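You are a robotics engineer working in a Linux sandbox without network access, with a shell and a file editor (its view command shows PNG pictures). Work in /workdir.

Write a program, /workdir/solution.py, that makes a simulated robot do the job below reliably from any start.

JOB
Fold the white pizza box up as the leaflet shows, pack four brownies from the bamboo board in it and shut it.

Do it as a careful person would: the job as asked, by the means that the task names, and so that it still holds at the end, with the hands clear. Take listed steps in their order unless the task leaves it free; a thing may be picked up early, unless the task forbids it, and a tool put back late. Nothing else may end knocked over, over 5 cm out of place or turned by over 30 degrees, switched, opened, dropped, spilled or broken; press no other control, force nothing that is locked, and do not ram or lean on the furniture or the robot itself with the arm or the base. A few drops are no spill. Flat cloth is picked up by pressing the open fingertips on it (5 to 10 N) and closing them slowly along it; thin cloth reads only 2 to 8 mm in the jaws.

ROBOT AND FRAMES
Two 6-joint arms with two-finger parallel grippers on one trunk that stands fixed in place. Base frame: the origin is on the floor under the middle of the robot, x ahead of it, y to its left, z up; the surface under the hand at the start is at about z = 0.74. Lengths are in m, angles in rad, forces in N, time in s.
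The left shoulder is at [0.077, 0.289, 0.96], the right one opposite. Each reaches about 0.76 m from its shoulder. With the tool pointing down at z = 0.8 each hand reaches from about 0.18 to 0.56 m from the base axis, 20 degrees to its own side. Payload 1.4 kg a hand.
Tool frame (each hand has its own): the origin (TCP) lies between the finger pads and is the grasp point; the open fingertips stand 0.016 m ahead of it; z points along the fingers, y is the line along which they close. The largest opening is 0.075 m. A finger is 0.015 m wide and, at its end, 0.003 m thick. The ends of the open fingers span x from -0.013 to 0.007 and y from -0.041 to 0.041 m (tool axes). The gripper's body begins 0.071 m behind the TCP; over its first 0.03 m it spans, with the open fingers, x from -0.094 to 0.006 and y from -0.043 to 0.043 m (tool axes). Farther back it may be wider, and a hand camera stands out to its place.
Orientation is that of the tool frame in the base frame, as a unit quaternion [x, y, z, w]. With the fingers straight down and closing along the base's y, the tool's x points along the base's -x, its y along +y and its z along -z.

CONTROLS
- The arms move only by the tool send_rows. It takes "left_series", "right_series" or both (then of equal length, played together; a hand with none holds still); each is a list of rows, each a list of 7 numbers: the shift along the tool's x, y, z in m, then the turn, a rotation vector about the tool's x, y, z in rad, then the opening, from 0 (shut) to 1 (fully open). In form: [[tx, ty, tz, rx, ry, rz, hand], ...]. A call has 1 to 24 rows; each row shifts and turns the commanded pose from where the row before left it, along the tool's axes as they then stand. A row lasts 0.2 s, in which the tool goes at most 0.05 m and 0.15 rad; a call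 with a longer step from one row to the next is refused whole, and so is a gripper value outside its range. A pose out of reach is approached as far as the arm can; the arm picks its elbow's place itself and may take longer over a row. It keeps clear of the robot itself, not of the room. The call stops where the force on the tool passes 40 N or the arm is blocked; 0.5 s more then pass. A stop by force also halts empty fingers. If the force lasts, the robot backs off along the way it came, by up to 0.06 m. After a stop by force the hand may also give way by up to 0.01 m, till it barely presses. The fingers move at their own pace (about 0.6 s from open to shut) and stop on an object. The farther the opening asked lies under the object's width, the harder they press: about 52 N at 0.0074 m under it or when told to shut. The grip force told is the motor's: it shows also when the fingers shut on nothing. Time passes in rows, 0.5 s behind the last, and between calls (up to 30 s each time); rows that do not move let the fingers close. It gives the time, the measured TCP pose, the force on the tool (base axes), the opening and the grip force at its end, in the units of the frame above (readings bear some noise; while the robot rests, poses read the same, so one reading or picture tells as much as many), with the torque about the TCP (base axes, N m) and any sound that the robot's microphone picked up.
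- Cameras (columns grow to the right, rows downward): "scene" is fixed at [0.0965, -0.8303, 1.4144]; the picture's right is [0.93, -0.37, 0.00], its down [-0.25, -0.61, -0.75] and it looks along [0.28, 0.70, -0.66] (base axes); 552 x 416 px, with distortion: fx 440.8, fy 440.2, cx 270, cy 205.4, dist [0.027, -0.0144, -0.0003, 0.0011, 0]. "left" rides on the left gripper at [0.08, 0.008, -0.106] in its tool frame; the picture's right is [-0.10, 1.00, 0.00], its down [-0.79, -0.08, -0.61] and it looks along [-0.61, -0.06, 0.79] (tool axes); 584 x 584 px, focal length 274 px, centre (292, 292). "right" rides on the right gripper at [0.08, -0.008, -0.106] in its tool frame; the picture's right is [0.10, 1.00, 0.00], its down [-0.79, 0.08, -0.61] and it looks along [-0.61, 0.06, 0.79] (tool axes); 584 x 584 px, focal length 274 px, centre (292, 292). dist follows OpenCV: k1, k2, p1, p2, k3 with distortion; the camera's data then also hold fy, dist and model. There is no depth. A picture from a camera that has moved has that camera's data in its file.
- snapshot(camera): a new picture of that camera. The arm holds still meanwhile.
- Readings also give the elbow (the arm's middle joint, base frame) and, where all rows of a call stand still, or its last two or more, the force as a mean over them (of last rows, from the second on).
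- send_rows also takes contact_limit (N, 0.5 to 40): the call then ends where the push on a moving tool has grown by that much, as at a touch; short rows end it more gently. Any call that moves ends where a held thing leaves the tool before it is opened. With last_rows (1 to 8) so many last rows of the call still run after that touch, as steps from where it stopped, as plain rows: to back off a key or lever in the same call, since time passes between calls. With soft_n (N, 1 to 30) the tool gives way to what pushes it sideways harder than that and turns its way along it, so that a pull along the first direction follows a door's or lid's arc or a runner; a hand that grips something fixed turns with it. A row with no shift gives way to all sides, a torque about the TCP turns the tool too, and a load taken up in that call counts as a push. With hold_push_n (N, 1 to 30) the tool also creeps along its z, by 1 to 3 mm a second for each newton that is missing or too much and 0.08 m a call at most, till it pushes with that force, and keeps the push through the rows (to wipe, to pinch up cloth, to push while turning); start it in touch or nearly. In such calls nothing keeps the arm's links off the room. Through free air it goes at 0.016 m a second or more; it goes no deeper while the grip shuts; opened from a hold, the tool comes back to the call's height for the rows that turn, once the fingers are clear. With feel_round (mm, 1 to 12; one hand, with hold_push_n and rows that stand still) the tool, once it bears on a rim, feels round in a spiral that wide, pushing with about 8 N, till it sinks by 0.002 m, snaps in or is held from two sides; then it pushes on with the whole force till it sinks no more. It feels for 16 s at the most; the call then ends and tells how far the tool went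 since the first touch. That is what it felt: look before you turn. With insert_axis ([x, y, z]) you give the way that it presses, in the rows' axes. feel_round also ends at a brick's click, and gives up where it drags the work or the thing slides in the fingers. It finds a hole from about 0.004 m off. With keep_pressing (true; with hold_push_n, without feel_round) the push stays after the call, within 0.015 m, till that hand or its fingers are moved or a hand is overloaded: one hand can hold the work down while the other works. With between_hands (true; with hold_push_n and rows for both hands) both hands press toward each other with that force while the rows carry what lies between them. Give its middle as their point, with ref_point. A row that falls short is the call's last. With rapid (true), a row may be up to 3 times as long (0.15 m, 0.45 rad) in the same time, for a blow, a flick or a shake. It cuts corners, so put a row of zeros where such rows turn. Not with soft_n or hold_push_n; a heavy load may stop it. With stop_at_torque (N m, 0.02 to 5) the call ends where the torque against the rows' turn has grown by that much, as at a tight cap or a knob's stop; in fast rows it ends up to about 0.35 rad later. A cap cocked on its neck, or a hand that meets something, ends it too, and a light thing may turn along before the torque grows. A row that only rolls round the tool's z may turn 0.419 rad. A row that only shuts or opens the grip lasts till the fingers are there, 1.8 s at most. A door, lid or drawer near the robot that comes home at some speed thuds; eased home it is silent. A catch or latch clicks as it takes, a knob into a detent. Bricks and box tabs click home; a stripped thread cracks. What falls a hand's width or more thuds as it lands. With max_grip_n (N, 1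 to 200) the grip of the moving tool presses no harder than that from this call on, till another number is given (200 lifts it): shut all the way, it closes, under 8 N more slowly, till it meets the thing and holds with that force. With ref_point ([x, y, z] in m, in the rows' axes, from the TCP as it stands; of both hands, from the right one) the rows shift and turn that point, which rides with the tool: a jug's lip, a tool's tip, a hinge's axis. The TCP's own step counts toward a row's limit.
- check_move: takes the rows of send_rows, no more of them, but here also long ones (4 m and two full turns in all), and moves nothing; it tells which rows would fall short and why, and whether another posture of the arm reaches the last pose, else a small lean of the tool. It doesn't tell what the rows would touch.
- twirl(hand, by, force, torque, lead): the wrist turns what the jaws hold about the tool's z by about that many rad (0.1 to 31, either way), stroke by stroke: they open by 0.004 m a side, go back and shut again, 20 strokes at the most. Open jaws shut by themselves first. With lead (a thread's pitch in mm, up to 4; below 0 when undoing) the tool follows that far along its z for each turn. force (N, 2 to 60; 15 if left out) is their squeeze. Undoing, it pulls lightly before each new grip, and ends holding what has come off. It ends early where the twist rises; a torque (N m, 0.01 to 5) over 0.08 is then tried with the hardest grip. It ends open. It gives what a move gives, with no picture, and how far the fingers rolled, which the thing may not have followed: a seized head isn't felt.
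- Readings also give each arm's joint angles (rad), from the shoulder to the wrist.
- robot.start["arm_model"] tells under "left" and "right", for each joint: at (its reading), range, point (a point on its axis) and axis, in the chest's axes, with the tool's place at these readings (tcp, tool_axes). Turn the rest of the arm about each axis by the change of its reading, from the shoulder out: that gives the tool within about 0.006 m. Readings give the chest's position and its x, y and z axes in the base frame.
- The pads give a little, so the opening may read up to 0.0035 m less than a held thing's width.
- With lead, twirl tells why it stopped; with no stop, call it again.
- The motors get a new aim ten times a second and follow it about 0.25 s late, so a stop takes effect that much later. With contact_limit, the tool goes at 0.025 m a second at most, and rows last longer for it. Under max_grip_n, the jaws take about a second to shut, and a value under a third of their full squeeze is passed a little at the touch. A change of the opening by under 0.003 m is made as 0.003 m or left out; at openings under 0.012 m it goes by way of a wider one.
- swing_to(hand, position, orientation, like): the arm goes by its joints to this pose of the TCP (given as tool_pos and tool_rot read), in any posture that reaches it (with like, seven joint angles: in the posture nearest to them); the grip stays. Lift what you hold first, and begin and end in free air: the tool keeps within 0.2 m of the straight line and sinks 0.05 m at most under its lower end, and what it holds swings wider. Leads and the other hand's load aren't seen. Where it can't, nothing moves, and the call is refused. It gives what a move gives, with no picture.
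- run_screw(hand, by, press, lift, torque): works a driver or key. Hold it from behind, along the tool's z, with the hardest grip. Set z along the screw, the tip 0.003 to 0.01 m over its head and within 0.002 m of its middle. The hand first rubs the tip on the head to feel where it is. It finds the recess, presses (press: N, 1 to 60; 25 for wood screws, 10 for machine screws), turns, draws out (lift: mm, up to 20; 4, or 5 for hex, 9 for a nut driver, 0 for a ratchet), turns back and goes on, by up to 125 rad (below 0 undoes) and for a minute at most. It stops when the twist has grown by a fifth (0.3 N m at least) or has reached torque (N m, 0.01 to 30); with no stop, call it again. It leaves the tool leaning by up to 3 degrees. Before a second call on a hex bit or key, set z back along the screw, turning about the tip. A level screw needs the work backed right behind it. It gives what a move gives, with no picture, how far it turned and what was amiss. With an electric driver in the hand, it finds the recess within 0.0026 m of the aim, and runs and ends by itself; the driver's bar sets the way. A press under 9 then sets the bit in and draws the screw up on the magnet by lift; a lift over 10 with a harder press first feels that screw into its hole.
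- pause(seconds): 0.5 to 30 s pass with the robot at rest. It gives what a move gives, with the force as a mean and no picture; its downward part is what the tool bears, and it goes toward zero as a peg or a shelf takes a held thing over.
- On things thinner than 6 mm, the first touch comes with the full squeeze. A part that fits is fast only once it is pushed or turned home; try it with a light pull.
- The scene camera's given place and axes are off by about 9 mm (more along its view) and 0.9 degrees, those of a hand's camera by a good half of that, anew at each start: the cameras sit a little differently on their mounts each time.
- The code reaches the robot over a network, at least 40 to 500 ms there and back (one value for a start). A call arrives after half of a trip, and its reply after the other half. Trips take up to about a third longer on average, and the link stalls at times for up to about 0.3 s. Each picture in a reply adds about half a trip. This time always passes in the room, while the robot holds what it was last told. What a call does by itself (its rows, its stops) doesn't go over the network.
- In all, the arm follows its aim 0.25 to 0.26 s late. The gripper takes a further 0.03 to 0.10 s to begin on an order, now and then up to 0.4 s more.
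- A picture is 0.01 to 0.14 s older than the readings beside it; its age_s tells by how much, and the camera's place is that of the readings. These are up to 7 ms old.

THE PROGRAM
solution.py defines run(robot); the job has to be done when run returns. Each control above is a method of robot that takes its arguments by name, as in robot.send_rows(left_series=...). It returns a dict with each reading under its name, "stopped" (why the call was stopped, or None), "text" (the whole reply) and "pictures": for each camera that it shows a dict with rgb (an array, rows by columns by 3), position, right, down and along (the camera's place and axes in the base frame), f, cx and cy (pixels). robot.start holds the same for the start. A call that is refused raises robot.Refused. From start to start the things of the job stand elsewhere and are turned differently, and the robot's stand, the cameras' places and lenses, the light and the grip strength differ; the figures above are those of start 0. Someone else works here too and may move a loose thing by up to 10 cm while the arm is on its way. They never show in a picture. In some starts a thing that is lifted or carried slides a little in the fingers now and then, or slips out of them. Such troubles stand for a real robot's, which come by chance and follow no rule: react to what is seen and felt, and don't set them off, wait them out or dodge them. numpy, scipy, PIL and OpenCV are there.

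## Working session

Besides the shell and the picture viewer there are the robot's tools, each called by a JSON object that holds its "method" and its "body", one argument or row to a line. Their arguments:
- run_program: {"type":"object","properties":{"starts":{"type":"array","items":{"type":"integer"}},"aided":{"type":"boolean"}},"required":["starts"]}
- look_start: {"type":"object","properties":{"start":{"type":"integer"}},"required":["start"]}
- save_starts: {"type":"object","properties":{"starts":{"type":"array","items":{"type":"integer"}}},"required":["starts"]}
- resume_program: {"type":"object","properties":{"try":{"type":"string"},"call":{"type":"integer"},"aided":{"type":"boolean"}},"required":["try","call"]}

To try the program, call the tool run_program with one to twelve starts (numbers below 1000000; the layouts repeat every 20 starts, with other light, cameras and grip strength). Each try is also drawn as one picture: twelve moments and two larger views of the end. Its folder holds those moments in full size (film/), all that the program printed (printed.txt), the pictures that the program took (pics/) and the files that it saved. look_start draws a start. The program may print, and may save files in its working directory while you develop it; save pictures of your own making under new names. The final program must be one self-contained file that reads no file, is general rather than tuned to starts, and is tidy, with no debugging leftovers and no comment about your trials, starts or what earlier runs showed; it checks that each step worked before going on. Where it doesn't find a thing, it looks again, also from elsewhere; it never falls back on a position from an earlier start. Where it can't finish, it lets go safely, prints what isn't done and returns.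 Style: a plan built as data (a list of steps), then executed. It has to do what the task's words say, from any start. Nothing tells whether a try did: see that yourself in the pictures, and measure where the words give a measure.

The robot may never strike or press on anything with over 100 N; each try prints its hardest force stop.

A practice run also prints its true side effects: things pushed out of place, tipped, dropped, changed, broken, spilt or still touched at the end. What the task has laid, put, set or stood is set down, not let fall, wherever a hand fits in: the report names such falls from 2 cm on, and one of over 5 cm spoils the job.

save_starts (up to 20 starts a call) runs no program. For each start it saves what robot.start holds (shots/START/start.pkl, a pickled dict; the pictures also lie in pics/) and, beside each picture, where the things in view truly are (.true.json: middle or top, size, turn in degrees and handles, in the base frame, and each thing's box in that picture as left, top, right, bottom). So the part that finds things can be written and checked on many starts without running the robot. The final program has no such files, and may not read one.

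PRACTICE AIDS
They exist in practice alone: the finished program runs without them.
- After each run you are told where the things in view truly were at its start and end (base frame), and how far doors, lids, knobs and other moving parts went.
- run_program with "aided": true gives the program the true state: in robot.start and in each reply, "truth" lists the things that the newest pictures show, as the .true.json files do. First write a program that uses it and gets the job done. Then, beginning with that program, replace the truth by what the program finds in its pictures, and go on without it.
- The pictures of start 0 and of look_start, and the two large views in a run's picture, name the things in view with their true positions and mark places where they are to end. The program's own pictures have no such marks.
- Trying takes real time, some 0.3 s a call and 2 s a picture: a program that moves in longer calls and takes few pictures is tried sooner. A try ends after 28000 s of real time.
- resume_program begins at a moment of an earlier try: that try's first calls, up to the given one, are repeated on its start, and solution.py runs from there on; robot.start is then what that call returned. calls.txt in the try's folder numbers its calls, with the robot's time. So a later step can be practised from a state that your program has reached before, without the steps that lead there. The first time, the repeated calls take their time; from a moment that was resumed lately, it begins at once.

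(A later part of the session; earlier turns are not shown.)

```bash
cd /workdir; ls; ls p w tools; wc -l p/* w/* tools/*; cat b
```

```text
__pycache__
b
build.sh
dev
full.txt
lg
old
p
pics
runs
shots
solution.py
start0
tmp
tools
w
p:
10_geometry.py
20_arm.py
30_blank.py
40_vision.py
50_rig.py
60_basics.py
70_flaps.py

tools:
balls.py
d
dry.py
extra.py
full.py
hook.py
lib.py
pick.py
z.py

w:
base.py
ctl.py
kin.py
model.py
s1.py
s2.py
s3.py
s4.py
s5.py
s6.py
s8.py
s9.py
vis.py
    96 p/10_geometry.py
    85 p/20_arm.py
   124 p/30_blank.py
   301 p/40_vision.py
   194 p/50_rig.py
   121 p/60_basics.py
    82 p/70_flaps.py
    25 w/base.py
   153 w/ctl.py
    44 w/kin.py
     3 w/model.py
    39 w/s1.py
    50 w/s2.py
    27 w/s3.py
    49 w/s4.py
    54 w/s5.py
    15 w/s6.py
    18 w/s8.py
    11 w/s9.py
   145 w/vis.py
    10 tools/balls.py
     8 tools/d
    45 tools/dry.py
     0 tools/extra.py
    14 tools/full.py
    89 tools/hook.py
    29 tools/lib.py
    28 tools/pick.py
     5 tools/z.py
  1864 total
#!/bin/bash
# ./b "STEPS expr" [run n]
cd /workdir; cat p/*.py tools/hook.py tools/extra.py > solution.py
[ -n "$2" ] && python3 - $2 $3 <<'Q'
import sys,pickle,glob
d=glob.glob(f'runs/{sys.argv[1]}*')[0]; S=pickle.load(open(d+'/states.pkl','rb')); n=int(sys.argv[2])
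last=int(open(d+'/calls.txt').read().strip().split('\n')[-1].split()[0])
open('solution.py','a').write(f'STATE={S[n]!r}\n'); print('resume',d[5:],last-S['n']+n)
Q
[ -n "$1" ] && echo "STEPS=[$1]" >> solution.py; python3 -m py_compile solution.py
```

```bash
cd /workdir; cat p/00* p/10* p/20* p/30* 2>/dev/null
```

```text
"""Folds a flat pizza box blank, packs four brownies into it and shuts it.

Lengths are in mm, angles in degrees (joints and rotation vectors in rad), forces in N. Places are given in the box
frame: its origin lies on the table under the middle of the floor panel, u points to the far wall, v to the front
wall and z up. The hand cameras match the card's edges to a model of the blank. That calibrates the arms, locates the
box and measures the folds.
"""
import re

import cv2
import numpy as np

TABLE = 740.0
UP = np.array([0.0, 0.0, 1.0])


class Setback(Exception):
    """A step did not go as planned."""


# ---------------------------------------------------------------- geometry

def vec(*values):
    return np.array(values, float)


def sin(degrees):
    return np.sin(np.radians(degrees))


def cos(degrees):
    return np.cos(np.radians(degrees))


def rotation(vector):
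    return cv2.Rodrigues(np.asarray(vector, float))[0]


def rotvec(matrix):
    return cv2.Rodrigues(np.ascontiguousarray(matrix))[0].ravel()


def rx(degrees):
    return rotation([np.radians(degrees), 0, 0])


def ry(degrees):
    return rotation([0, np.radians(degrees), 0])


def rz(degrees):
    return rotation([0, 0, np.radians(degrees)])


def att(face, azimuth=0, tilt=0):
    """Attitude of a hand: fingers down with the camera looking toward `face`, then tips swung toward `azimuth`."""
    return rz(azimuth) @ ry(-tilt) @ rz(face - azimuth) @ np.diag([-1.0, 1.0, -1.0])


def frame(axes, origin):
    pose = np.eye(4)
    pose[:3, :3], pose[:3, 3] = axes, origin
    return pose


def squared_up(axes):
    left, _, right = np.linalg.svd(axes)
    return left @ right


def apply(pose, points):
    return np.asarray(points) @ pose[:3, :3].T + pose[:3, 3]


def inverse(pose):
    return frame(pose[:3, :3].T, -pose[:3, :3].T @ pose[:3, 3])


def nudged(pose, step):
    """The pose shifted by step[:3] and turned about its origin by step[3:], both in the outer axes."""
    return frame(rotation(step[3:6]) @ pose[:3, :3], pose[:3, 3] + step[:3])


def step_between(start, end):
    return np.r_[end[:3, 3] - start[:3, 3], rotvec(end[:3, :3] @ start[:3, :3].T)]


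def on_table(x, y, yaw):
    return frame(rz(yaw), (x, y, TABLE))


def between(start, end, count):
    """Evenly spaced values after `start`, up to `end`."""
    return list(np.linspace(start, end, count + 1)[1:])


# ---------------------------------------------------------------- arms

JOINTS = [0, 1, 3, 4, 5, 6]
SERVO_STIFFNESS = vec(250, 350, 350, 20, 12, 10) * 1000      # N mm per rad between command and reading
FLEX = vec(0.5, 0.5, 1.5, 12, 14, 14) * 1e-6                 # rad per N mm between reading and true angle
HAND_WEIGHT, HAND_CENTRE = 9.8, vec(-40, 0, -120)
# Unknowns of each arm: joint offsets (6), shift (3) and lean (2) of its foot, shift (3) and turn (3) of its camera.
ERROR_MEAN = np.r_[np.zeros(9), 0.005, -0.017, np.zeros(6)]
ERROR_SPREAD = np.r_[np.radians([1, 1, 1, 2.5, 2.5, 5]), 8, 8, 4, 0.008, 0.008, 5, 5, 5, 0.008, 0.008, 0.008]


class Arm:
    """Kinematics of one arm, and how its true hand departs from the readings."""

    def __init__(self, model, chest):
        self.home = np.array(model['at'])[JOINTS]
        self.limits = np.array(model['range'])[JOINTS]
        self.points = apply(chest, np.array(model['point'])[JOINTS] * 1000)
        axes = np.array(model['axis'])[JOINTS] @ chest[:3, :3].T
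        self.axes = axes / np.linalg.norm(axes, axis=1)[:, None]
        self.tool = chest @ frame(squared_up(np.array(model['tool_axes']).T), np.array(model['tcp']) * 1000)

    def forward(self, joints):
        """Tool pose, Jacobian and a point on each joint's axis."""
        pose, points, axes = np.eye(4), [], []
        for point, axis, angle in zip(self.points, self.axes, joints - self.home):
            points.append(apply(pose, point))
            axes.append(pose[:3, :3] @ axis)
            turn = rotation(axis * angle)
            pose = pose @ frame(turn, point - turn @ point)
        pose, points, axes = pose @ self.tool, np.array(points), np.array(axes)
        return pose, np.vstack([np.cross(axes, pose[:3, 3] - points).T, axes.T]), points

    def solve(self, pose, joints=None):
        """Joint angles for a tool pose, and their margin to the limits (negative when out of reach)."""
        joints = self.home if joints is None else joints
        scale = vec(1, 1, 1, 200, 200, 200)
        for _ in range(60):
            now, jacobian, _ = self.forward(joints)
            error, jacobian = step_between(now, pose) * scale, jacobian * scale[:, None]
            if np.linalg.norm(error) < 0.02:
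                break
            step = np.linalg.solve(jacobian.T @ jacobian + 10 * np.eye(6), jacobian.T @ error)
            joints = joints + step * min(1, 0.3 / np.abs(step).max())
        margin = np.minimum(joints - self.limits[:, 0], self.limits[:, 1] - joints).min()
        return joints, margin if np.linalg.norm(error) < 1 else -1

    def foot(self, errors):
        turn = rotation([errors[9], errors[10], 0])
        return frame(turn, errors[6:9] + self.points[0] - turn @ self.points[0])

    def bend(self, joints, errors, load):
        """What each joint truly has beyond its reading, under a load (force and torque) on the tool."""
        pose, jacobian, _ = self.forward(joints)
        weight = -HAND_WEIGHT * UP
        return errors[:6] + FLEX * (jacobian.T @ (load + np.r_[weight, np.cross(pose[:3, :3] @ HAND_CENTRE, weight)]))

    def true_pose(self, joints, errors, load=0):
        return self.foot(errors) @ self.forward(joints + self.bend(joints, errors, load))[0]

    def command(self, pose, errors, push):
        """Pose to command so that the hand truly is at `pose` while it exerts `push` (force and torque)."""
        joints, _ = self.solve(inverse(self.foot(errors)) @ pose)
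        give = self.forward(joints)[1].T @ push / SERVO_STIFFNESS
        return self.forward(joints - self.bend(joints, errors, -push) + give)[0]

    def spheres(self, joints, pose, width):
        """Spheres (x, y, z, radius) that fill the arm, the gripper and its camera."""
        def chain(start, end, count):
            return list(np.linspace(start, end, count))

        hand = chain((-44, 0, -110, 40), (-44, 0, -170, 34), 3) + [(85, 0, -114, 24), (30, 0, -125, 16)]
        hand += chain((-12, -36, -88, 22), (-12, 36, -88, 22), 5) + chain((-8, -16, -76, 15), (-8, 16, -76, 15), 3)
        for side in (-1, 1):
            y = side * width / 2
            hand += chain((2, y + side, 11, 5), (-4, y + side * 4, -8, 10), 4)
            hand += chain((-8, y + side * 6, -20, 14), (-18, y + side * 12, -62, 25), 5)
            hand += [(x, side * 36, -88, 20) for x in (-80, -44)] + [(x, y + side * 12, -80, 18) for x in (-78, -46)]
        hand = np.array(hand)
        hand[:, :3] = apply(pose, hand[:, :3])
        at = self.forward(joints)[2]
        links = [chain(np.r_[at[i], radius], np.r_[at[i + 1], radius], 7) for i, radius in ((1, 50), (2, 45), (3, 42))]
        return np.vstack([hand, *links])


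# ---------------------------------------------------------------- the blank

CARD = 2.8


def _panels():
    """name: (parent, point on its crease, axis of its crease, outline, numbers of the outline's cut sides)."""
    panels = {
        'floor': (None, None, None, [(-86.5, -91.5), (86.5, -91.5), (86.5, 91.5), (-86.5, 91.5)], ()),
        'front': ('floor', (0, 91.5), (1, 0), [(-88.8, 91.5), (88.8, 91.5), (88.8, 139.7), (-88.8, 139.7)], (1, 3)),
        'rim': ('front', (0, 139.7), (1, 0), [(-84.6, 139.7), (84.6, 139.7), (84.6, 146.5), (-84.6, 146.5)], (1, 3)),
        'inner': ('rim', (0, 146.5), (1, 0), [(-84.6, 146.5), (84.6, 146.5), (81.2, 192.8), (-81.2, 192.8)], (1, 3)),
        'back': ('floor', (0, -91.5), (-1, 0), [(86.5, -91.5), (-86.5, -91.5), (-86.5, -140), (86.5, -140)], (1, 3)),
        'lid': ('back', (0, -140), (-1, 0), [(81.2, -140), (-81.2, -140), (-81.2, -313.4), (81.2, -313.4)], ()),
        'flap': ('lid', (0, -313.4), (-1, 0), [(77.7, -313.4), (-77.7, -313.4), (-66, -353.3), (66, -353.3)],
                 (1, 2, 3)),
    }
    halves = {
        'wall': ('floor', (86.5, 0), (0, -1), [(86.5, 88.2), (86.5, -88.2), (135, -88.2), (135, 88.2)], (2,)),
        'front ear': ('wall', (0, 88.2), (1, 0),
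                      [(90.5, 88.2), (133, 88.2), (133, 128.2), (123, 148.2), (90.5, 148.2)], (1, 2, 3, 4)),
        'back ear': ('wall', (0, -88.2), (-1, 0),
                     [(133, -88.2), (90.1, -88.2), (90.1, -144.2), (123, -144.2), (133, -124.2)], (1, 2, 3, 4)),
        'wing': ('lid', (81.2, 0), (0, -1),
                 [(81.2, -145.8), (81.2, -307.6), (122.4, -291.3), (122.4, -190), (109, -165.5), (100.5, -155.4),
                  (91.4, -148.8)], (1, 2, 3, 4, 5, 6)),
    }
    for side, sign in (('far', 1), ('near', -1)):
        for name, (parent, point, axis, outline, cut) in halves.items():
            parent = f'{side} {parent}' if parent in halves else parent
            panels[f'{side} {name}'] = (parent, (sign * point[0], point[1]), (axis[0], sign * axis[1]),
                                        [(sign * u, v) for u, v in outline], cut)
    return panels


PANELS = _panels()
NAMES = list(PANELS)
HINGES = NAMES[1:]


def _handed(outline):
    """1 for an outline that runs anticlockwise, else -1."""
    (a, b), (c, d) = np.subtract(outline[1], outline[0]), np.subtract(outline[2], outline[1])
    return np.sign(a * d - b * c)


def _edge_samples():
    """Points along the cuts and creases of the flat blank: place, outward normal, panel number, crease or not."""
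    lines = [('inner', (a, v), (b, v), 1, False)
             for a, b, v in ((81, 66, 192.8), (64, 32, 195.6), (31, -31, 192.8), (-32, -64, 195.6), (-66, -81, 192.8))]
    for a, b in ((29.7, 66), (-66, -29.7)):
        lines += [('floor', (b, 82.7), (a, 82.7), 1, False), ('floor', (a, 87), (b, 87), 1, False)]
    for name in HINGES:
        outline, cut = PANELS[name][3:]
        lines += [(name, outline[i], outline[(i + 1) % len(outline)], _handed(outline), i == 0) for i in (0, *cut)]
    samples = []
    for name, start, end, handed, crease in lines:
        length = np.linalg.norm(np.subtract(end, start))
        along = np.subtract(end, start) / length
        for distance in np.arange(2.5, length - 1, 3.0):
            samples.append((*(start + distance * along), *(handed * along[::-1] * (1, -1)), NAMES.index(name), crease))
    samples = np.array(samples)
    return samples[:, :2], samples[:, 2:4], samples[:, 4].astype(int), samples[:, 5] > 0


EDGE_PLACE, EDGE_NORMAL, EDGE_PANEL, EDGE_IS_CREASE = _edge_samples()


def carried_by(hinge):
    """Which edge samples move with a hinge."""
    def hangs_on(name):
        return name is not None and (name == hinge or hangs_on(PANELS[name][0]))

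    return np.array([hangs_on(name) for name in NAMES])[EDGE_PANEL]


def panel_poses(folds):
    """For each panel, the pose that takes it from the flat blank to its place at these fold angles."""
    poses = {'floor': np.eye(4)}
    for name in HINGES:
        parent, point, axis = PANELS[name][:3]
        turn, centre = rotation(vec(*axis, 0) * np.radians(folds[name])), vec(*point, CARD / 2)
        poses[name] = poses[parent] @ frame(turn, centre - turn @ centre)
    return poses


def crossings(poses, eye, points):
    """For each panel and point: how far beyond the point the ray from the eye crosses the panel (nan if not)."""
    beyond = np.full((len(NAMES), len(points)), np.nan)
    for row, name in zip(beyond, NAMES):
        flat = inverse(poses[name])
        origin = apply(flat, eye)
        rays = apply(flat, points) - origin
        share = (CARD / 2 - origin[2]) / (rays[:, 2] + 1e-9)
        corners = np.array(PANELS[name][3])
        normals = (np.roll(corners, -1, 0) - corners)[:, ::-1] * (1, -1) * _handed(corners)
        outside = (origin[:2] + share[:, None] * rays[:, :2]) @ normals.T - (corners * normals).sum(1)
        hit = (outside < np.linalg.norm(normals, axis=1)).all(1) & (share > 0)
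        row[hit] = ((share - 1) * np.linalg.norm(rays, axis=1))[hit]
    return beyond


class Outline:
    """The edge samples of the folded blank as they face an eye."""

    def __init__(self, folds, eye):
        self.poses = panel_poses(folds)
        poses = np.array([self.poses[name] for name in NAMES])[EDGE_PANEL]
        face = poses[:, :3, 2]
        self.outward = np.einsum('nij,nj->ni', poses[:, :3, :2], EDGE_NORMAL)
        self.along = np.cross(face, self.outward)
        middle = np.einsum('nij,nj->ni', poses[:, :3, :2], EDGE_PLACE) + poses[:, :3, 3] + face * CARD / 2
        facing = ((eye - middle) * face).sum(1) / np.linalg.norm(eye - middle, axis=1)
        fold = np.array([folds.get(name, 0) for name in NAMES])[EDGE_PANEL]
        ridge = self.outward * sin(fold / 2)[:, None] - face * cos(fold / 2)[:, None]
        self.points = middle + CARD / 2 * np.where(EDGE_IS_CREASE[:, None], ridge, face * np.sign(facing)[:, None])
        beyond = crossings(self.poses, eye, self.points)
        beyond[EDGE_PANEL, np.arange(len(fold))] = np.nan
        hidden = (beyond < np.where(EDGE_IS_CREASE, -6, -1)).any(0)
        self.shown = ~hidden & np.where(EDGE_IS_CREASE, (fold > 45) & (facing < -0.12), np.abs(facing) > 0.12)
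        self.white = ~EDGE_IS_CREASE & (facing > 0) & (face[:, 2] > 0.7)     # surely brighter than what lies outside
        self.weight = np.where(EDGE_IS_CREASE, 0.3, np.where(self.white, 1.0, 0.5))
```

```bash
cd /workdir; cat p/40* p/50*
```

```text
# ---------------------------------------------------------------- seeing

BEARINGS = 16
APEX = vec(6.5, 0, 13)                                        # the fingertips' top as the hand camera sees it
POSE_NOISE = np.diag(np.r_[[0.8] * 3, [0.003] * 3] ** 2)      # what the arm model leaves unexplained


def sample(image, pixels):
    pixels = pixels.astype(np.float32)
    return cv2.remap(image, pixels[..., 0], pixels[..., 1], cv2.INTER_LINEAR, borderMode=cv2.BORDER_REPLICATE)


def camera_pose(picture):
    axes = np.array([picture['right'], picture['down'], picture['along']]).T
    return frame(squared_up(axes), np.array(picture['position']) * 1000)


def fingertip_pixel(picture, guess):
    """The topmost point of the dark finger near this pixel, or None."""
    left, top = (guess - 36).astype(int)
    patch = cv2.GaussianBlur(picture['rgb'][top:top + 92, left:left + 72, 0].astype(np.float32), (0, 0), 0.6)
    patch = cv2.resize(patch, None, fx=4, fy=4, interpolation=cv2.INTER_CUBIC)
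    dark, light = np.percentile(patch, (3, 70))
    finger = cv2.morphologyEx((patch < dark + 0.36 * (light - dark)).astype(np.uint8), cv2.MORPH_OPEN,
                              cv2.getStructuringElement(cv2.MORPH_ELLIPSE, (13, 13)))
    labels = cv2.connectedComponents(finger)[1]
    if not labels[-1].any():
        return None
    rows, columns = np.nonzero(labels == np.bincount(labels[-1][labels[-1] > 0]).argmax())
    if rows.min() < 2:
        return None
    return vec(columns[rows < rows.min() + 6].mean() + 0.5, rows.min()) / 4 + (left, top)


def mount_shift(picture, mount, width):
    """How far the camera sits from its given mount, judged by where the open fingertips show; None if unclear."""
    tips = np.array([APEX + (0, side * (width / 2 + 1.4), 0) for side in (-1, 1)])
    centre, rays = vec(picture['cx'], picture['cy']), []
    for tip in apply(inverse(mount), tips):
        pixel = fingertip_pixel(picture, picture['f'] * tip[:2] / tip[2] + centre)
        if pixel is None:
            return None
        rays.append(mount[:3, :3] @ np.r_[(pixel - centre) / picture['f'], 1])
    lengths, misfit = np.linalg.lstsq(np.c_[-rays[0], rays[1]], tips[1] - tips[0], rcond=None)[:2]
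    shift = (tips - lengths[:, None] * rays).mean(0) - mount[:3, 3]
    return shift if misfit.sum() < 9 and np.abs(shift).max() < 20 else None


class View:
    """A hand camera's picture, with the robot masked out. Spheres are given in the camera's frame."""

    def __init__(self, picture, spheres):
        self.rgb = cv2.GaussianBlur(picture['rgb'].astype(np.float32), (0, 0), 0.7)
        self.focal, self.centre = picture['f'], vec(picture['cx'], picture['cy']) - 0.5
        self.shade = np.log(self.rgb[..., 2] + 12)
        self.size = np.array(self.shade.shape[::-1])
        rays = self.rays(np.stack(np.meshgrid(*[np.arange(1.5, n, 4) for n in self.size]), -1))
        spheres = spheres[np.linalg.norm(spheres[:, :3], axis=1) > spheres[:, 3] + 5]
        covered = (rays @ spheres[:, :3].T > np.sqrt((spheres[:, :3] ** 2).sum(1) - spheres[:, 3] ** 2)).any(-1)
        covered = cv2.resize(cv2.dilate(covered.astype(np.uint8), np.ones((3, 3))), tuple(self.size.tolist()))
        self.clear = np.pad(1 - covered[4:-4, 4:-4], 4).astype(np.float32)
        self.contrast, self.maps = None, {}

    def rays(self, pixels):
        rays = np.concatenate([(pixels - self.centre) / self.focal, np.ones_like(pixels[..., :1])], -1)
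        return rays / np.linalg.norm(rays, axis=-1, keepdims=True)

    def pixels(self, points):
        """Where points of the camera's frame show; those behind it fall far outside."""
        depth = points[..., 2:]
        return np.where(depth > 20, self.focal * points[..., :2] / np.maximum(depth, 20) + self.centre, -1e4)

    def project(self, outline, cameras, chosen):
        """For each camera pose and chosen sample: pixel, outward unit normal, and weight (0 where not in sight)."""
        axes, eyes = cameras[:, :3, :3], cameras[:, None, :3, 3]
        points = outline.points[chosen] - eyes
        pixels = self.pixels(points @ axes)
        along = self.pixels((points + outline.along[chosen]) @ axes) - pixels
        outward = self.pixels((points + outline.outward[chosen]) @ axes) - pixels
        scale = np.linalg.norm(along, axis=-1) + 1e-9
        normals = along[..., ::-1] * (1, -1) / scale[..., None]
        normals *= np.sign((normals * outward).sum(-1))[..., None]
        return pixels, normals, outline.weight[chosen] * np.minimum(scale, 1) * (sample(self.clear, pixels) > 0.9)

    def edge_maps(self, slack):
        """For each bearing: evidence (-1 to 1) of a step to darker within `slack` pixels, then of any step."""
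        if self.contrast is None:
            x, y = np.meshgrid(*[np.arange(-7, 8)] * 2)
            steps = []
            for bearing in np.arange(BEARINGS // 2) * 360 / BEARINGS:
                across, along = x * cos(bearing) + y * sin(bearing), y * cos(bearing) - x * sin(bearing)
                kernel = -across * np.exp(-across ** 2 / 2.5 - along ** 2 / 24)
                steps.append(cv2.filter2D(self.shade, -1, 2 * kernel / np.abs(kernel).sum()) * self.clear)
            self.contrast = [np.clip((step - 0.06) / 0.16, 0, 1) for step in steps + [-step for step in steps]]
        if slack not in self.maps:
            disc = cv2.getStructuringElement(cv2.MORPH_ELLIPSE, (2 * slack + 1, 2 * slack + 1))
            darker = [cv2.dilate(step, disc) for step in self.contrast]
            either = [np.maximum(darker[i], 0.8 * darker[i - BEARINGS // 2]) for i in range(BEARINGS)]
            self.maps[slack] = np.array([cv2.blur(near, (slack, slack)) - 0.3 - 0.6 * cv2.blur(near, (81, 81))
                                         for near in darker + either])
        return self.maps[slack]

    def score(self, outline, cameras, chosen, slack):
        """How well the chosen samples lie on edges of the picture, for each camera pose."""
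        pixels, normals, weight = self.project(outline, cameras, chosen)
        bearing = np.rint(np.arctan2(normals[..., 1], normals[..., 0]) * BEARINGS / (2 * np.pi)).astype(int) % BEARINGS
        pixels = np.clip(np.rint(pixels), 0, self.size - 1).astype(int)
        evidence = self.edge_maps(slack)[bearing + BEARINGS * ~outline.white[chosen], pixels[..., 1], pixels[..., 0]]
        return (weight * evidence).sum(-1)

    def nearest_edges(self, pixels, normals, white, reach):
        """Distance along each normal to the likeliest edge, and whether there is one."""
        places = np.arange(-reach - 1, reach + 1.01, 0.5)
        line = pixels[:, None] + places[:, None] * normals[:, None]
        aside = (normals[:, ::-1] * (1, -1))[:, None]
        profile = np.mean([sample(self.shade, line + shift * aside) for shift in (-3, -1.5, 0, 1.5, 3)], 0)
        step, places = (profile[:, :-4] - profile[:, 4:]) * (sample(self.clear, line[:, 2:-2]) > 0.9), places[2:-2]
        step = np.where(white[:, None], step, np.maximum(step, -0.6 * step))
        best = (np.minimum(step, 0.35 + 0.1 * step) * np.exp(-0.6 * (places / reach) ** 2)).argmax(1)
        inside = (best > 0) & (best < len(places) - 1)
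        best, rows = np.clip(best, 1, len(places) - 2), np.arange(len(pixels))
        before, peak, after = step[rows, best - 1], step[rows, best], step[rows, best + 1]
        refined = np.clip(0.5 * (after - before) / np.maximum(2 * peak - before - after, 1e-3), -1, 1)
        return places[best] + 0.5 * refined, inside & (peak > 0.07)


class Match:
    """The camera pose and loose folds that lay the outline on a view's edges, refined from a first guess."""

    def __init__(self, view, camera, folds, expected, covariance):
        self.camera, self.folds, self.prior = camera, dict(folds), covariance
        loose = [name for name in HINGES if folds[name] > 2]
        self.found = self.sought = 0.0
        stiffness = np.diag(np.r_[np.zeros(6), [np.radians(8) ** -2] * len(loose)])
        stiffness[:6, :6] = np.linalg.inv(covariance)
        self.information = stiffness
        for reach in (10, 7, 5, 4, 3, 3):
            outline = Outline(self.folds, self.camera[:3, 3])
            pixels, normals, weight = (a[0] for a in view.project(outline, self.camera[None], slice(None)))
            used = np.flatnonzero(outline.shown & (weight > 0))
            if len(used) < 8:
                self.found = self.sought = 0.0
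                return
            gaps, found = view.nearest_edges(pixels[used], normals[used], outline.white[used], reach)
            slopes = self.slopes(view, outline, used, normals[used], loose)
            drift = np.r_[step_between(expected, self.camera), np.radians([self.folds[n] - folds[n] for n in loose])]
            step = np.zeros(len(drift))
            for tolerance in np.maximum(reach / 3 * 0.75 ** np.arange(6), 0.9):
                misses = (gaps - slopes @ step) / tolerance
                trust = 0.25 * found * weight[used] / ((1 + misses ** 2) * tolerance) ** 2
                self.information = slopes.T @ (slopes * trust[:, None]) + stiffness
                step = np.linalg.solve(self.information, slopes.T @ (trust * gaps) - stiffness @ drift)
            self.camera = nudged(self.camera, step)
            for name, change in zip(loose, np.degrees(step[6:])):
                self.folds[name] += change
        self.weights, self.hits = np.zeros((2, len(EDGE_PANEL)))
        self.weights[used] = weight[used]
        self.hits[used] = weight[used] * (found & (np.abs(gaps - slopes @ step) < 1.8))
        self.sought, self.found = self.weights.sum(), self.hits.sum()
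        self.surprise = (drift + step)[:6] @ stiffness[:6, :6] @ (drift + step)[:6]

    def slopes(self, view, outline, used, normals, loose):
        """Pixels that each sample moves along its normal, per unit of camera motion and of each loose fold."""
        points, axes = outline.points[used], self.camera[:3, :3]
        rays = points - self.camera[:3, 3]
        local = rays @ axes
        depth = local[:, 2:]
        pull = np.c_[normals, -(normals * local[:, :2]).sum(1, keepdims=True) / depth] * view.focal / depth @ axes.T
        columns = [-pull, -np.cross(rays, pull)]
        for name in loose:
            pose, (point, axis) = outline.poses[name], PANELS[name][1:3]
            swing = np.cross(pose[:3, :2] @ axis, points - apply(pose, (*point, CARD / 2)))
            columns.append((carried_by(name)[used] * (swing * pull).sum(1))[:, None])
        return np.hstack(columns)

    @property
    def merit(self):
        return 2 * self.found - self.sought - 0.5 * min(self.surprise, 30) if self.sought else -np.inf

    @property
    def good(self):
        return self.found > max(15, 0.6 * self.sought)


def span(name, low, high, stride=4):
    """Alternatives for one fold."""
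    return [{name: angle} for angle in np.arange(low, high + 0.1, stride)]


def pairs(first, second):
    return [{**a, **b} for a in first for b in second]


def camera_grid(camera, reach, turn, stride):
    """Camera poses for a box shifted by up to `reach` mm and turned by up to `turn` degrees."""
    def steps(limit, size):
        return np.arange(-round(limit / size), round(limit / size) + 1) * size

    shifts = np.stack(np.meshgrid(steps(reach, stride), steps(reach, stride), [0]), -1).reshape(-1, 3)
    return [np.array([frame(turned[:3, :3], turned[:3, 3] + shift) for shift in shifts])
            for turned in (frame(rz(yaw), 0) @ camera for yaw in steps(turn, 2.5))]


def best_guesses(view, grid, alternatives, count, wide=False):
    """The best distinct (camera pose, folds) among these."""
    eye = grid[len(grid) // 2][:, :3, 3].mean(0)
    cameras, scores = np.concatenate(grid), []
    for folds in alternatives:
        outline = Outline(folds, eye)
        chosen = np.flatnonzero((outline.shown | wide & ~EDGE_IS_CREASE) & (np.arange(len(EDGE_PANEL)) % 3 == 0))
        scores.append(np.concatenate([view.score(outline, poses, chosen, 7 if wide else 5) for poses in grid]))
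    scores, angles, best = np.array(scores), np.array([list(folds.values()) for folds in alternatives]), []
    while len(best) < count and np.isfinite(scores.max()):
        i, j = np.unravel_index(scores.argmax(), scores.shape)
        best.append((cameras[j], alternatives[i]))
        close = np.linalg.norm(cameras[:, :3, 3] - cameras[j, :3, 3], axis=1) < (25 if wide else 12)
        scores[np.ix_(np.abs(angles - angles[i]).max(1) < 10, close)] = -np.inf
    return best


def best_match(view, camera, covariance, folds, doubts):
    """The best match near a camera pose; each doubt lists alternatives for some folds."""
    spread = np.sqrt(np.diag(covariance))
    grid = camera_grid(camera, min(2.5 * spread[:2].max(), 30), min(2 * np.degrees(spread[5]), 10),
                       np.clip(camera[2, 3] / 40, 4, 7))
    guesses = best_guesses(view, grid, [folds], 2)
    for doubt in doubts:
        guesses = best_guesses(view, grid, [{**guesses[0][1], **option} for option in doubt], 3)
    matches = [Match(view, *guess, camera, covariance) for guess in [(camera, guesses[0][1]), *guesses]]
    return max(matches, key=lambda match: match.merit)


class World:
    """What is believed: the box's place and the arms' errors (one Kalman filter), and the fold angles."""

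    PART = {'left': slice(3, 20), 'right': slice(20, 37)}

    def __init__(self):
        self.state = np.r_[390, -190, 0, ERROR_MEAN, ERROR_MEAN]
        self.covariance = np.diag(np.r_[100, 100, 30, ERROR_SPREAD, ERROR_SPREAD] ** 2)
        self.folds = dict.fromkeys(HINGES, 0.0)

    @property
    def box(self):
        return on_table(*self.state[:3])

    def errors(self, side):
        return self.state[self.PART[side]]

    def set_mount(self, side, shift):
        places = np.r_[self.PART[side]][11:14]
        self.state[places], self.covariance[places, places] = shift, 0.4 ** 2

    def fix_arms(self):
        self.covariance[3:], self.covariance[:, 3:] = 0, 0

    def unsettle(self, shift, turn):
        """Allows for the box having moved by about this much."""
        self.covariance[:3, :3] += np.diag(vec(shift, shift, turn) ** 2)

    def linearise(self, side, camera_at, state):
        """The camera's pose in the box frame in this state, its derivative and its covariance."""
        def camera(values):
            return inverse(on_table(*values[:3])) @ camera_at(values[self.PART[side]])

        pose, slopes = camera(state), np.zeros((6, len(state)))
        for i in np.r_[:3, self.PART[side]]:
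            if self.covariance[i, i] > 0:
                slopes[:, i] = step_between(pose, camera(state + 1e-3 * (np.arange(len(state)) == i))) / 1e-3
        return pose, slopes, slopes @ self.covariance @ slopes.T + POSE_NOISE

    def absorb(self, side, camera_at, match):
        """Kalman update from a matched camera pose."""
        state = self.state
        for _ in range(4):
            pose, slopes, spread = self.linearise(side, camera_at, state)
            gain = self.covariance @ slopes.T @ np.linalg.inv(spread)
            state = self.state + gain @ (step_between(pose, match.camera) + slopes @ (state - self.state))
        information = match.information.copy()
        information[:6, :6] += np.linalg.inv(spread) - np.linalg.inv(match.prior)
        self.covariance = self.covariance - gain @ (spread - np.linalg.inv(information)[:6, :6]) @ gain.T
        self.state, self.folds = state, match.folds

    def observe(self, side, camera_at, view, doubts=()):
        """Takes in a view, searching the whole table if need be. Gives the match, or None."""
        camera, _, spread = self.linearise(side, camera_at, self.state)
        match = best_match(view, camera, spread, self.folds, doubts)
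        if not match.good or match.surprise > 40 or self.covariance[0, 0] > 50 ** 2:
            spread = spread + np.diag(vec(6, 6, 0, 0, 0, 0.03) ** 2)
            others = [best_match(view, guess, spread, self.folds, doubts)
                      for guess, _ in best_guesses(view, camera_grid(camera, 140, 35, 9), [self.folds], 4, True)]
            other = max(others, key=lambda match: match.merit)
            if other.good and other.merit > match.merit + 5:
                match = other
                self.unsettle(100, 30)
        if not match.good:
            return None
        self.absorb(side, camera_at, match)
        return match


# ---------------------------------------------------------------- moving

TIP = vec(3, 0, 16)                # between the fingertips, in the tool frame
OPEN = 75.0


def pad(side, width, height=0):
    """A point on one finger's gripping face, `height` above its end."""
    return TIP + (0, side * width / 2, -height)


def quaternion_axes(quaternion):
    *axis, scalar = quaternion
    return rotation(np.array(axis) * 2 * np.arctan2(np.linalg.norm(axis), scalar) / (np.linalg.norm(axis) + 1e-12))


class Hand:
    """One arm: where its hand truly is, and the commands that bring it somewhere."""

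    def __init__(self, rig, side, arm):
        self.rig, self.side, self.arm = rig, side, arm
        self.commanded, self.opening = self.read_pose, self.width

    def read(self, name):
        return self.rig.reply[f'{self.side}_{name}']

    @property
    def read_pose(self):
        return frame(quaternion_axes(self.read('tool_rot')), np.array(self.read('tool_pos')) * 1000)

    @property
    def joints(self):
        return self.arm.solve(self.read_pose, np.array(self.read('joint angles'))[JOINTS])[0]

    @property
    def width(self):
        return self.read('width') * 1000

    @property
    def force(self):
        """The force on the hand, in the box frame."""
        return self.rig.world.box[:3, :3].T @ self.read('ft_force')

    @property
    def load(self):
        """Force and torque on the hand in the base frame; a reading within its noise counts as none."""
        load = np.r_[self.read('ft_force'), np.array(self.read('torque')) * 1000]
        return load * np.clip(np.linalg.norm(load[:3]) / 3 - 1, 0, 1)

    @property
    def errors(self):
        return self.rig.world.errors(self.side)

    @property
    def pose(self):
        """The hand's true pose in the box frame."""
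        return inverse(self.rig.world.box) @ self.arm.true_pose(self.joints, self.errors, self.load)

    def where(self, point=TIP):
        return apply(self.pose, point)

    def aim(self, axes, place, point=TIP, push=(0, 0, 0)):
        """The command that puts a point of the tool at a place, where it exerts the force `push`."""
        box = self.rig.world.box
        pose, force = box @ frame(axes, place - axes @ point), box[:3, :3] @ push
        return self.arm.command(pose, self.errors, np.r_[force, np.cross(pose[:3, :3] @ point, force)])

    def rows(self, aims, opening=None, stride=30, turn=7.5):
        """Pose and opening for each row of the straight ways through these aims."""
        rows, start = [], self.commanded
        for aim, width in zip(aims, np.broadcast_to(self.opening if opening is None else opening, len(aims))):
            step = step_between(start, aim)
            count = int(np.ceil(max(np.linalg.norm(step[:3]) / stride, np.degrees(np.linalg.norm(step[3:])) / turn, 1)))
            rows += [(nudged(start, step * (i + 1) / count), float(width)) for i in range(count)]
            start = aim
        return rows

    def series(self, rows):
        """The rows in the robot's own form; they count as commanded from now on."""
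        series = []
        for pose, width in rows:
            step = inverse(self.commanded) @ pose
            series.append([*(step[:3, 3] / 1000).tolist(), *rotvec(step[:3, :3]).tolist(), min(max(width / OPEN, 0), 1)])
            self.commanded, self.opening = pose, width
        return series

    def go(self, *aims, opening=None, stride=30, turn=7.5, **options):
        self.rig.send({self: self.rows(aims, opening, stride, turn)}, **options)

    def grip(self, opening, force=200):
        self.go(self.commanded, opening=opening, max_grip_n=force)

    def shift(self, offset, **options):
        self.go(nudged(self.commanded, np.r_[self.rig.world.box[:3, :3] @ offset, 0, 0, 0]), **options)

    def swing(self, start, aim):
        """Poses along the straight line in joint space."""
        first, (last, margin) = self.arm.solve(start)[0], self.arm.solve(aim)
        if margin < 0:
            raise Setback(f'a pose is out of reach of the {self.side} hand')
        poses = [start]
        for joints in between(first, last, 100):
            pose = self.arm.forward(joints)[0]
            step = step_between(poses[-1], pose)
            if np.linalg.norm(step[:3]) > 38 or np.linalg.norm(step[3:]) > 0.115:
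                poses.append(pose)
        return poses[1:] + [aim]

    def travel(self, *aims, opening=None, **options):
        """Moves through free air."""
        poses = [self.commanded]
        for aim in aims:
            poses += self.swing(poses[-1], aim)
        self.go(*poses[1:], opening=opening, stride=49, turn=8.5, **options)

    def settle(self, axes, place, point=TIP, tolerance=1.2, **options):
        """Goes to a place in free air and works off what the joints' friction leaves over."""
        bias = np.zeros(3)
        for _ in range(3):
            self.go(self.aim(axes, place + bias, point), **options)
            miss = place - self.where(point)
            if np.abs(miss).max() < tolerance:
                break
            bias += np.clip(0.8 * miss, -4, 4)

    def snap(self):
        """A picture, the camera's pose as a function of the arm's errors, and the spheres that fill both arms."""
        picture = self.rig.robot.snapshot(camera=self.side)['pictures'][self.side]
        joints, load = self.joints, self.load
        mount = inverse(self.read_pose) @ camera_pose(picture)

        def camera_at(errors):
            return self.arm.true_pose(joints, errors, load) @ nudged(frame(np.eye(3), APEX), errors[11:]) @ frame(
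                np.eye(3), -APEX) @ mount

        return picture, mount, camera_at, [(hand, hand.joints, hand.load, hand.width) for hand in self.rig.hands]

    def view(self, picture, camera_at, postures):
        spheres = np.vstack([hand.arm.spheres(joints, hand.arm.true_pose(joints, hand.errors, load), width)
                             for hand, joints, load, width in postures])
        spheres[:, :3] = apply(inverse(camera_at(self.errors)), spheres[:, :3])
        return View(picture, spheres)

    def look(self, *doubts, moved=8):
        """Updates the box's place, which may have changed by `moved`, and its folds; tells whether it was seen."""
        picture, _, camera_at, postures = self.snap()
        self.rig.world.unsettle(moved, moved / 4)
        return self.rig.world.observe(self.side, camera_at, self.view(picture, camera_at, postures), doubts)


class Rig:
    """The robot with its two hands, and what it believes about the world."""

    def __init__(self, robot):
        self.robot, self.reply, self.world = robot, robot.start, World()
        chest = frame(squared_up(np.array(self.reply['chest axes']).T), np.array(self.reply['chest position']) * 1000)
        self.hands = [Hand(self, side, Arm(self.reply['arm_model'][side], chest)) for side in ('left', 'right')]
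        self.left, self.right = self.hands
        self.clicks = 0

    @property
    def folds(self):
        return self.world.folds

    def send(self, rows, **options):
        """Plays rows for one hand or both. The way goes on after a held thing has left a hand."""
        while any(rows.values()):
            count = min(max(map(len, rows.values())), 24)
            self.reply = self.robot.send_rows(**options, **{
                f'{hand.side}_series': hand.series((way + [(way or [(hand.commanded, hand.opening)])[-1]] * count)[:count])
                for hand, way in rows.items()})
            text = self.reply['text']
            self.clicks += text.count('click')
            if not self.reply['stopped'] and 'out of reach' not in text:
                rows = {hand: way[count:] for hand, way in rows.items()}
                continue
            wanted = {hand: rows.get(hand) or [(hand.commanded, hand.opening)] for hand in self.hands}
            for hand in self.hands:
                hand.commanded = hand.read_pose
            if 'left the tool' not in text:
                raise Setback(self.reply['stopped'] or 'a pose was out of reach')
            done = int(re.search(r'row (\d+)', text)[1]) - 1
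            rest = {hand: way[min(done, len(way) - 1):] for hand, way in wanted.items()}
            rows = {hand: hand.rows([way[0][0]], way[0][1], 12, 4) + way[1:] for hand, way in rest.items()}

    def place(self, panel, point, out=0, folds={}):
        """Where a point of the flat blank is, `out` off its panel's outer face, with some folds set otherwise."""
        return apply(panel_poses({**self.folds, **folds})[panel], (*point, -out))

    def normal(self, panel, folds={}):
        """The direction in which a panel's inner face looks."""
        return panel_poses({**self.folds, **folds})[panel][:3, 2]
```

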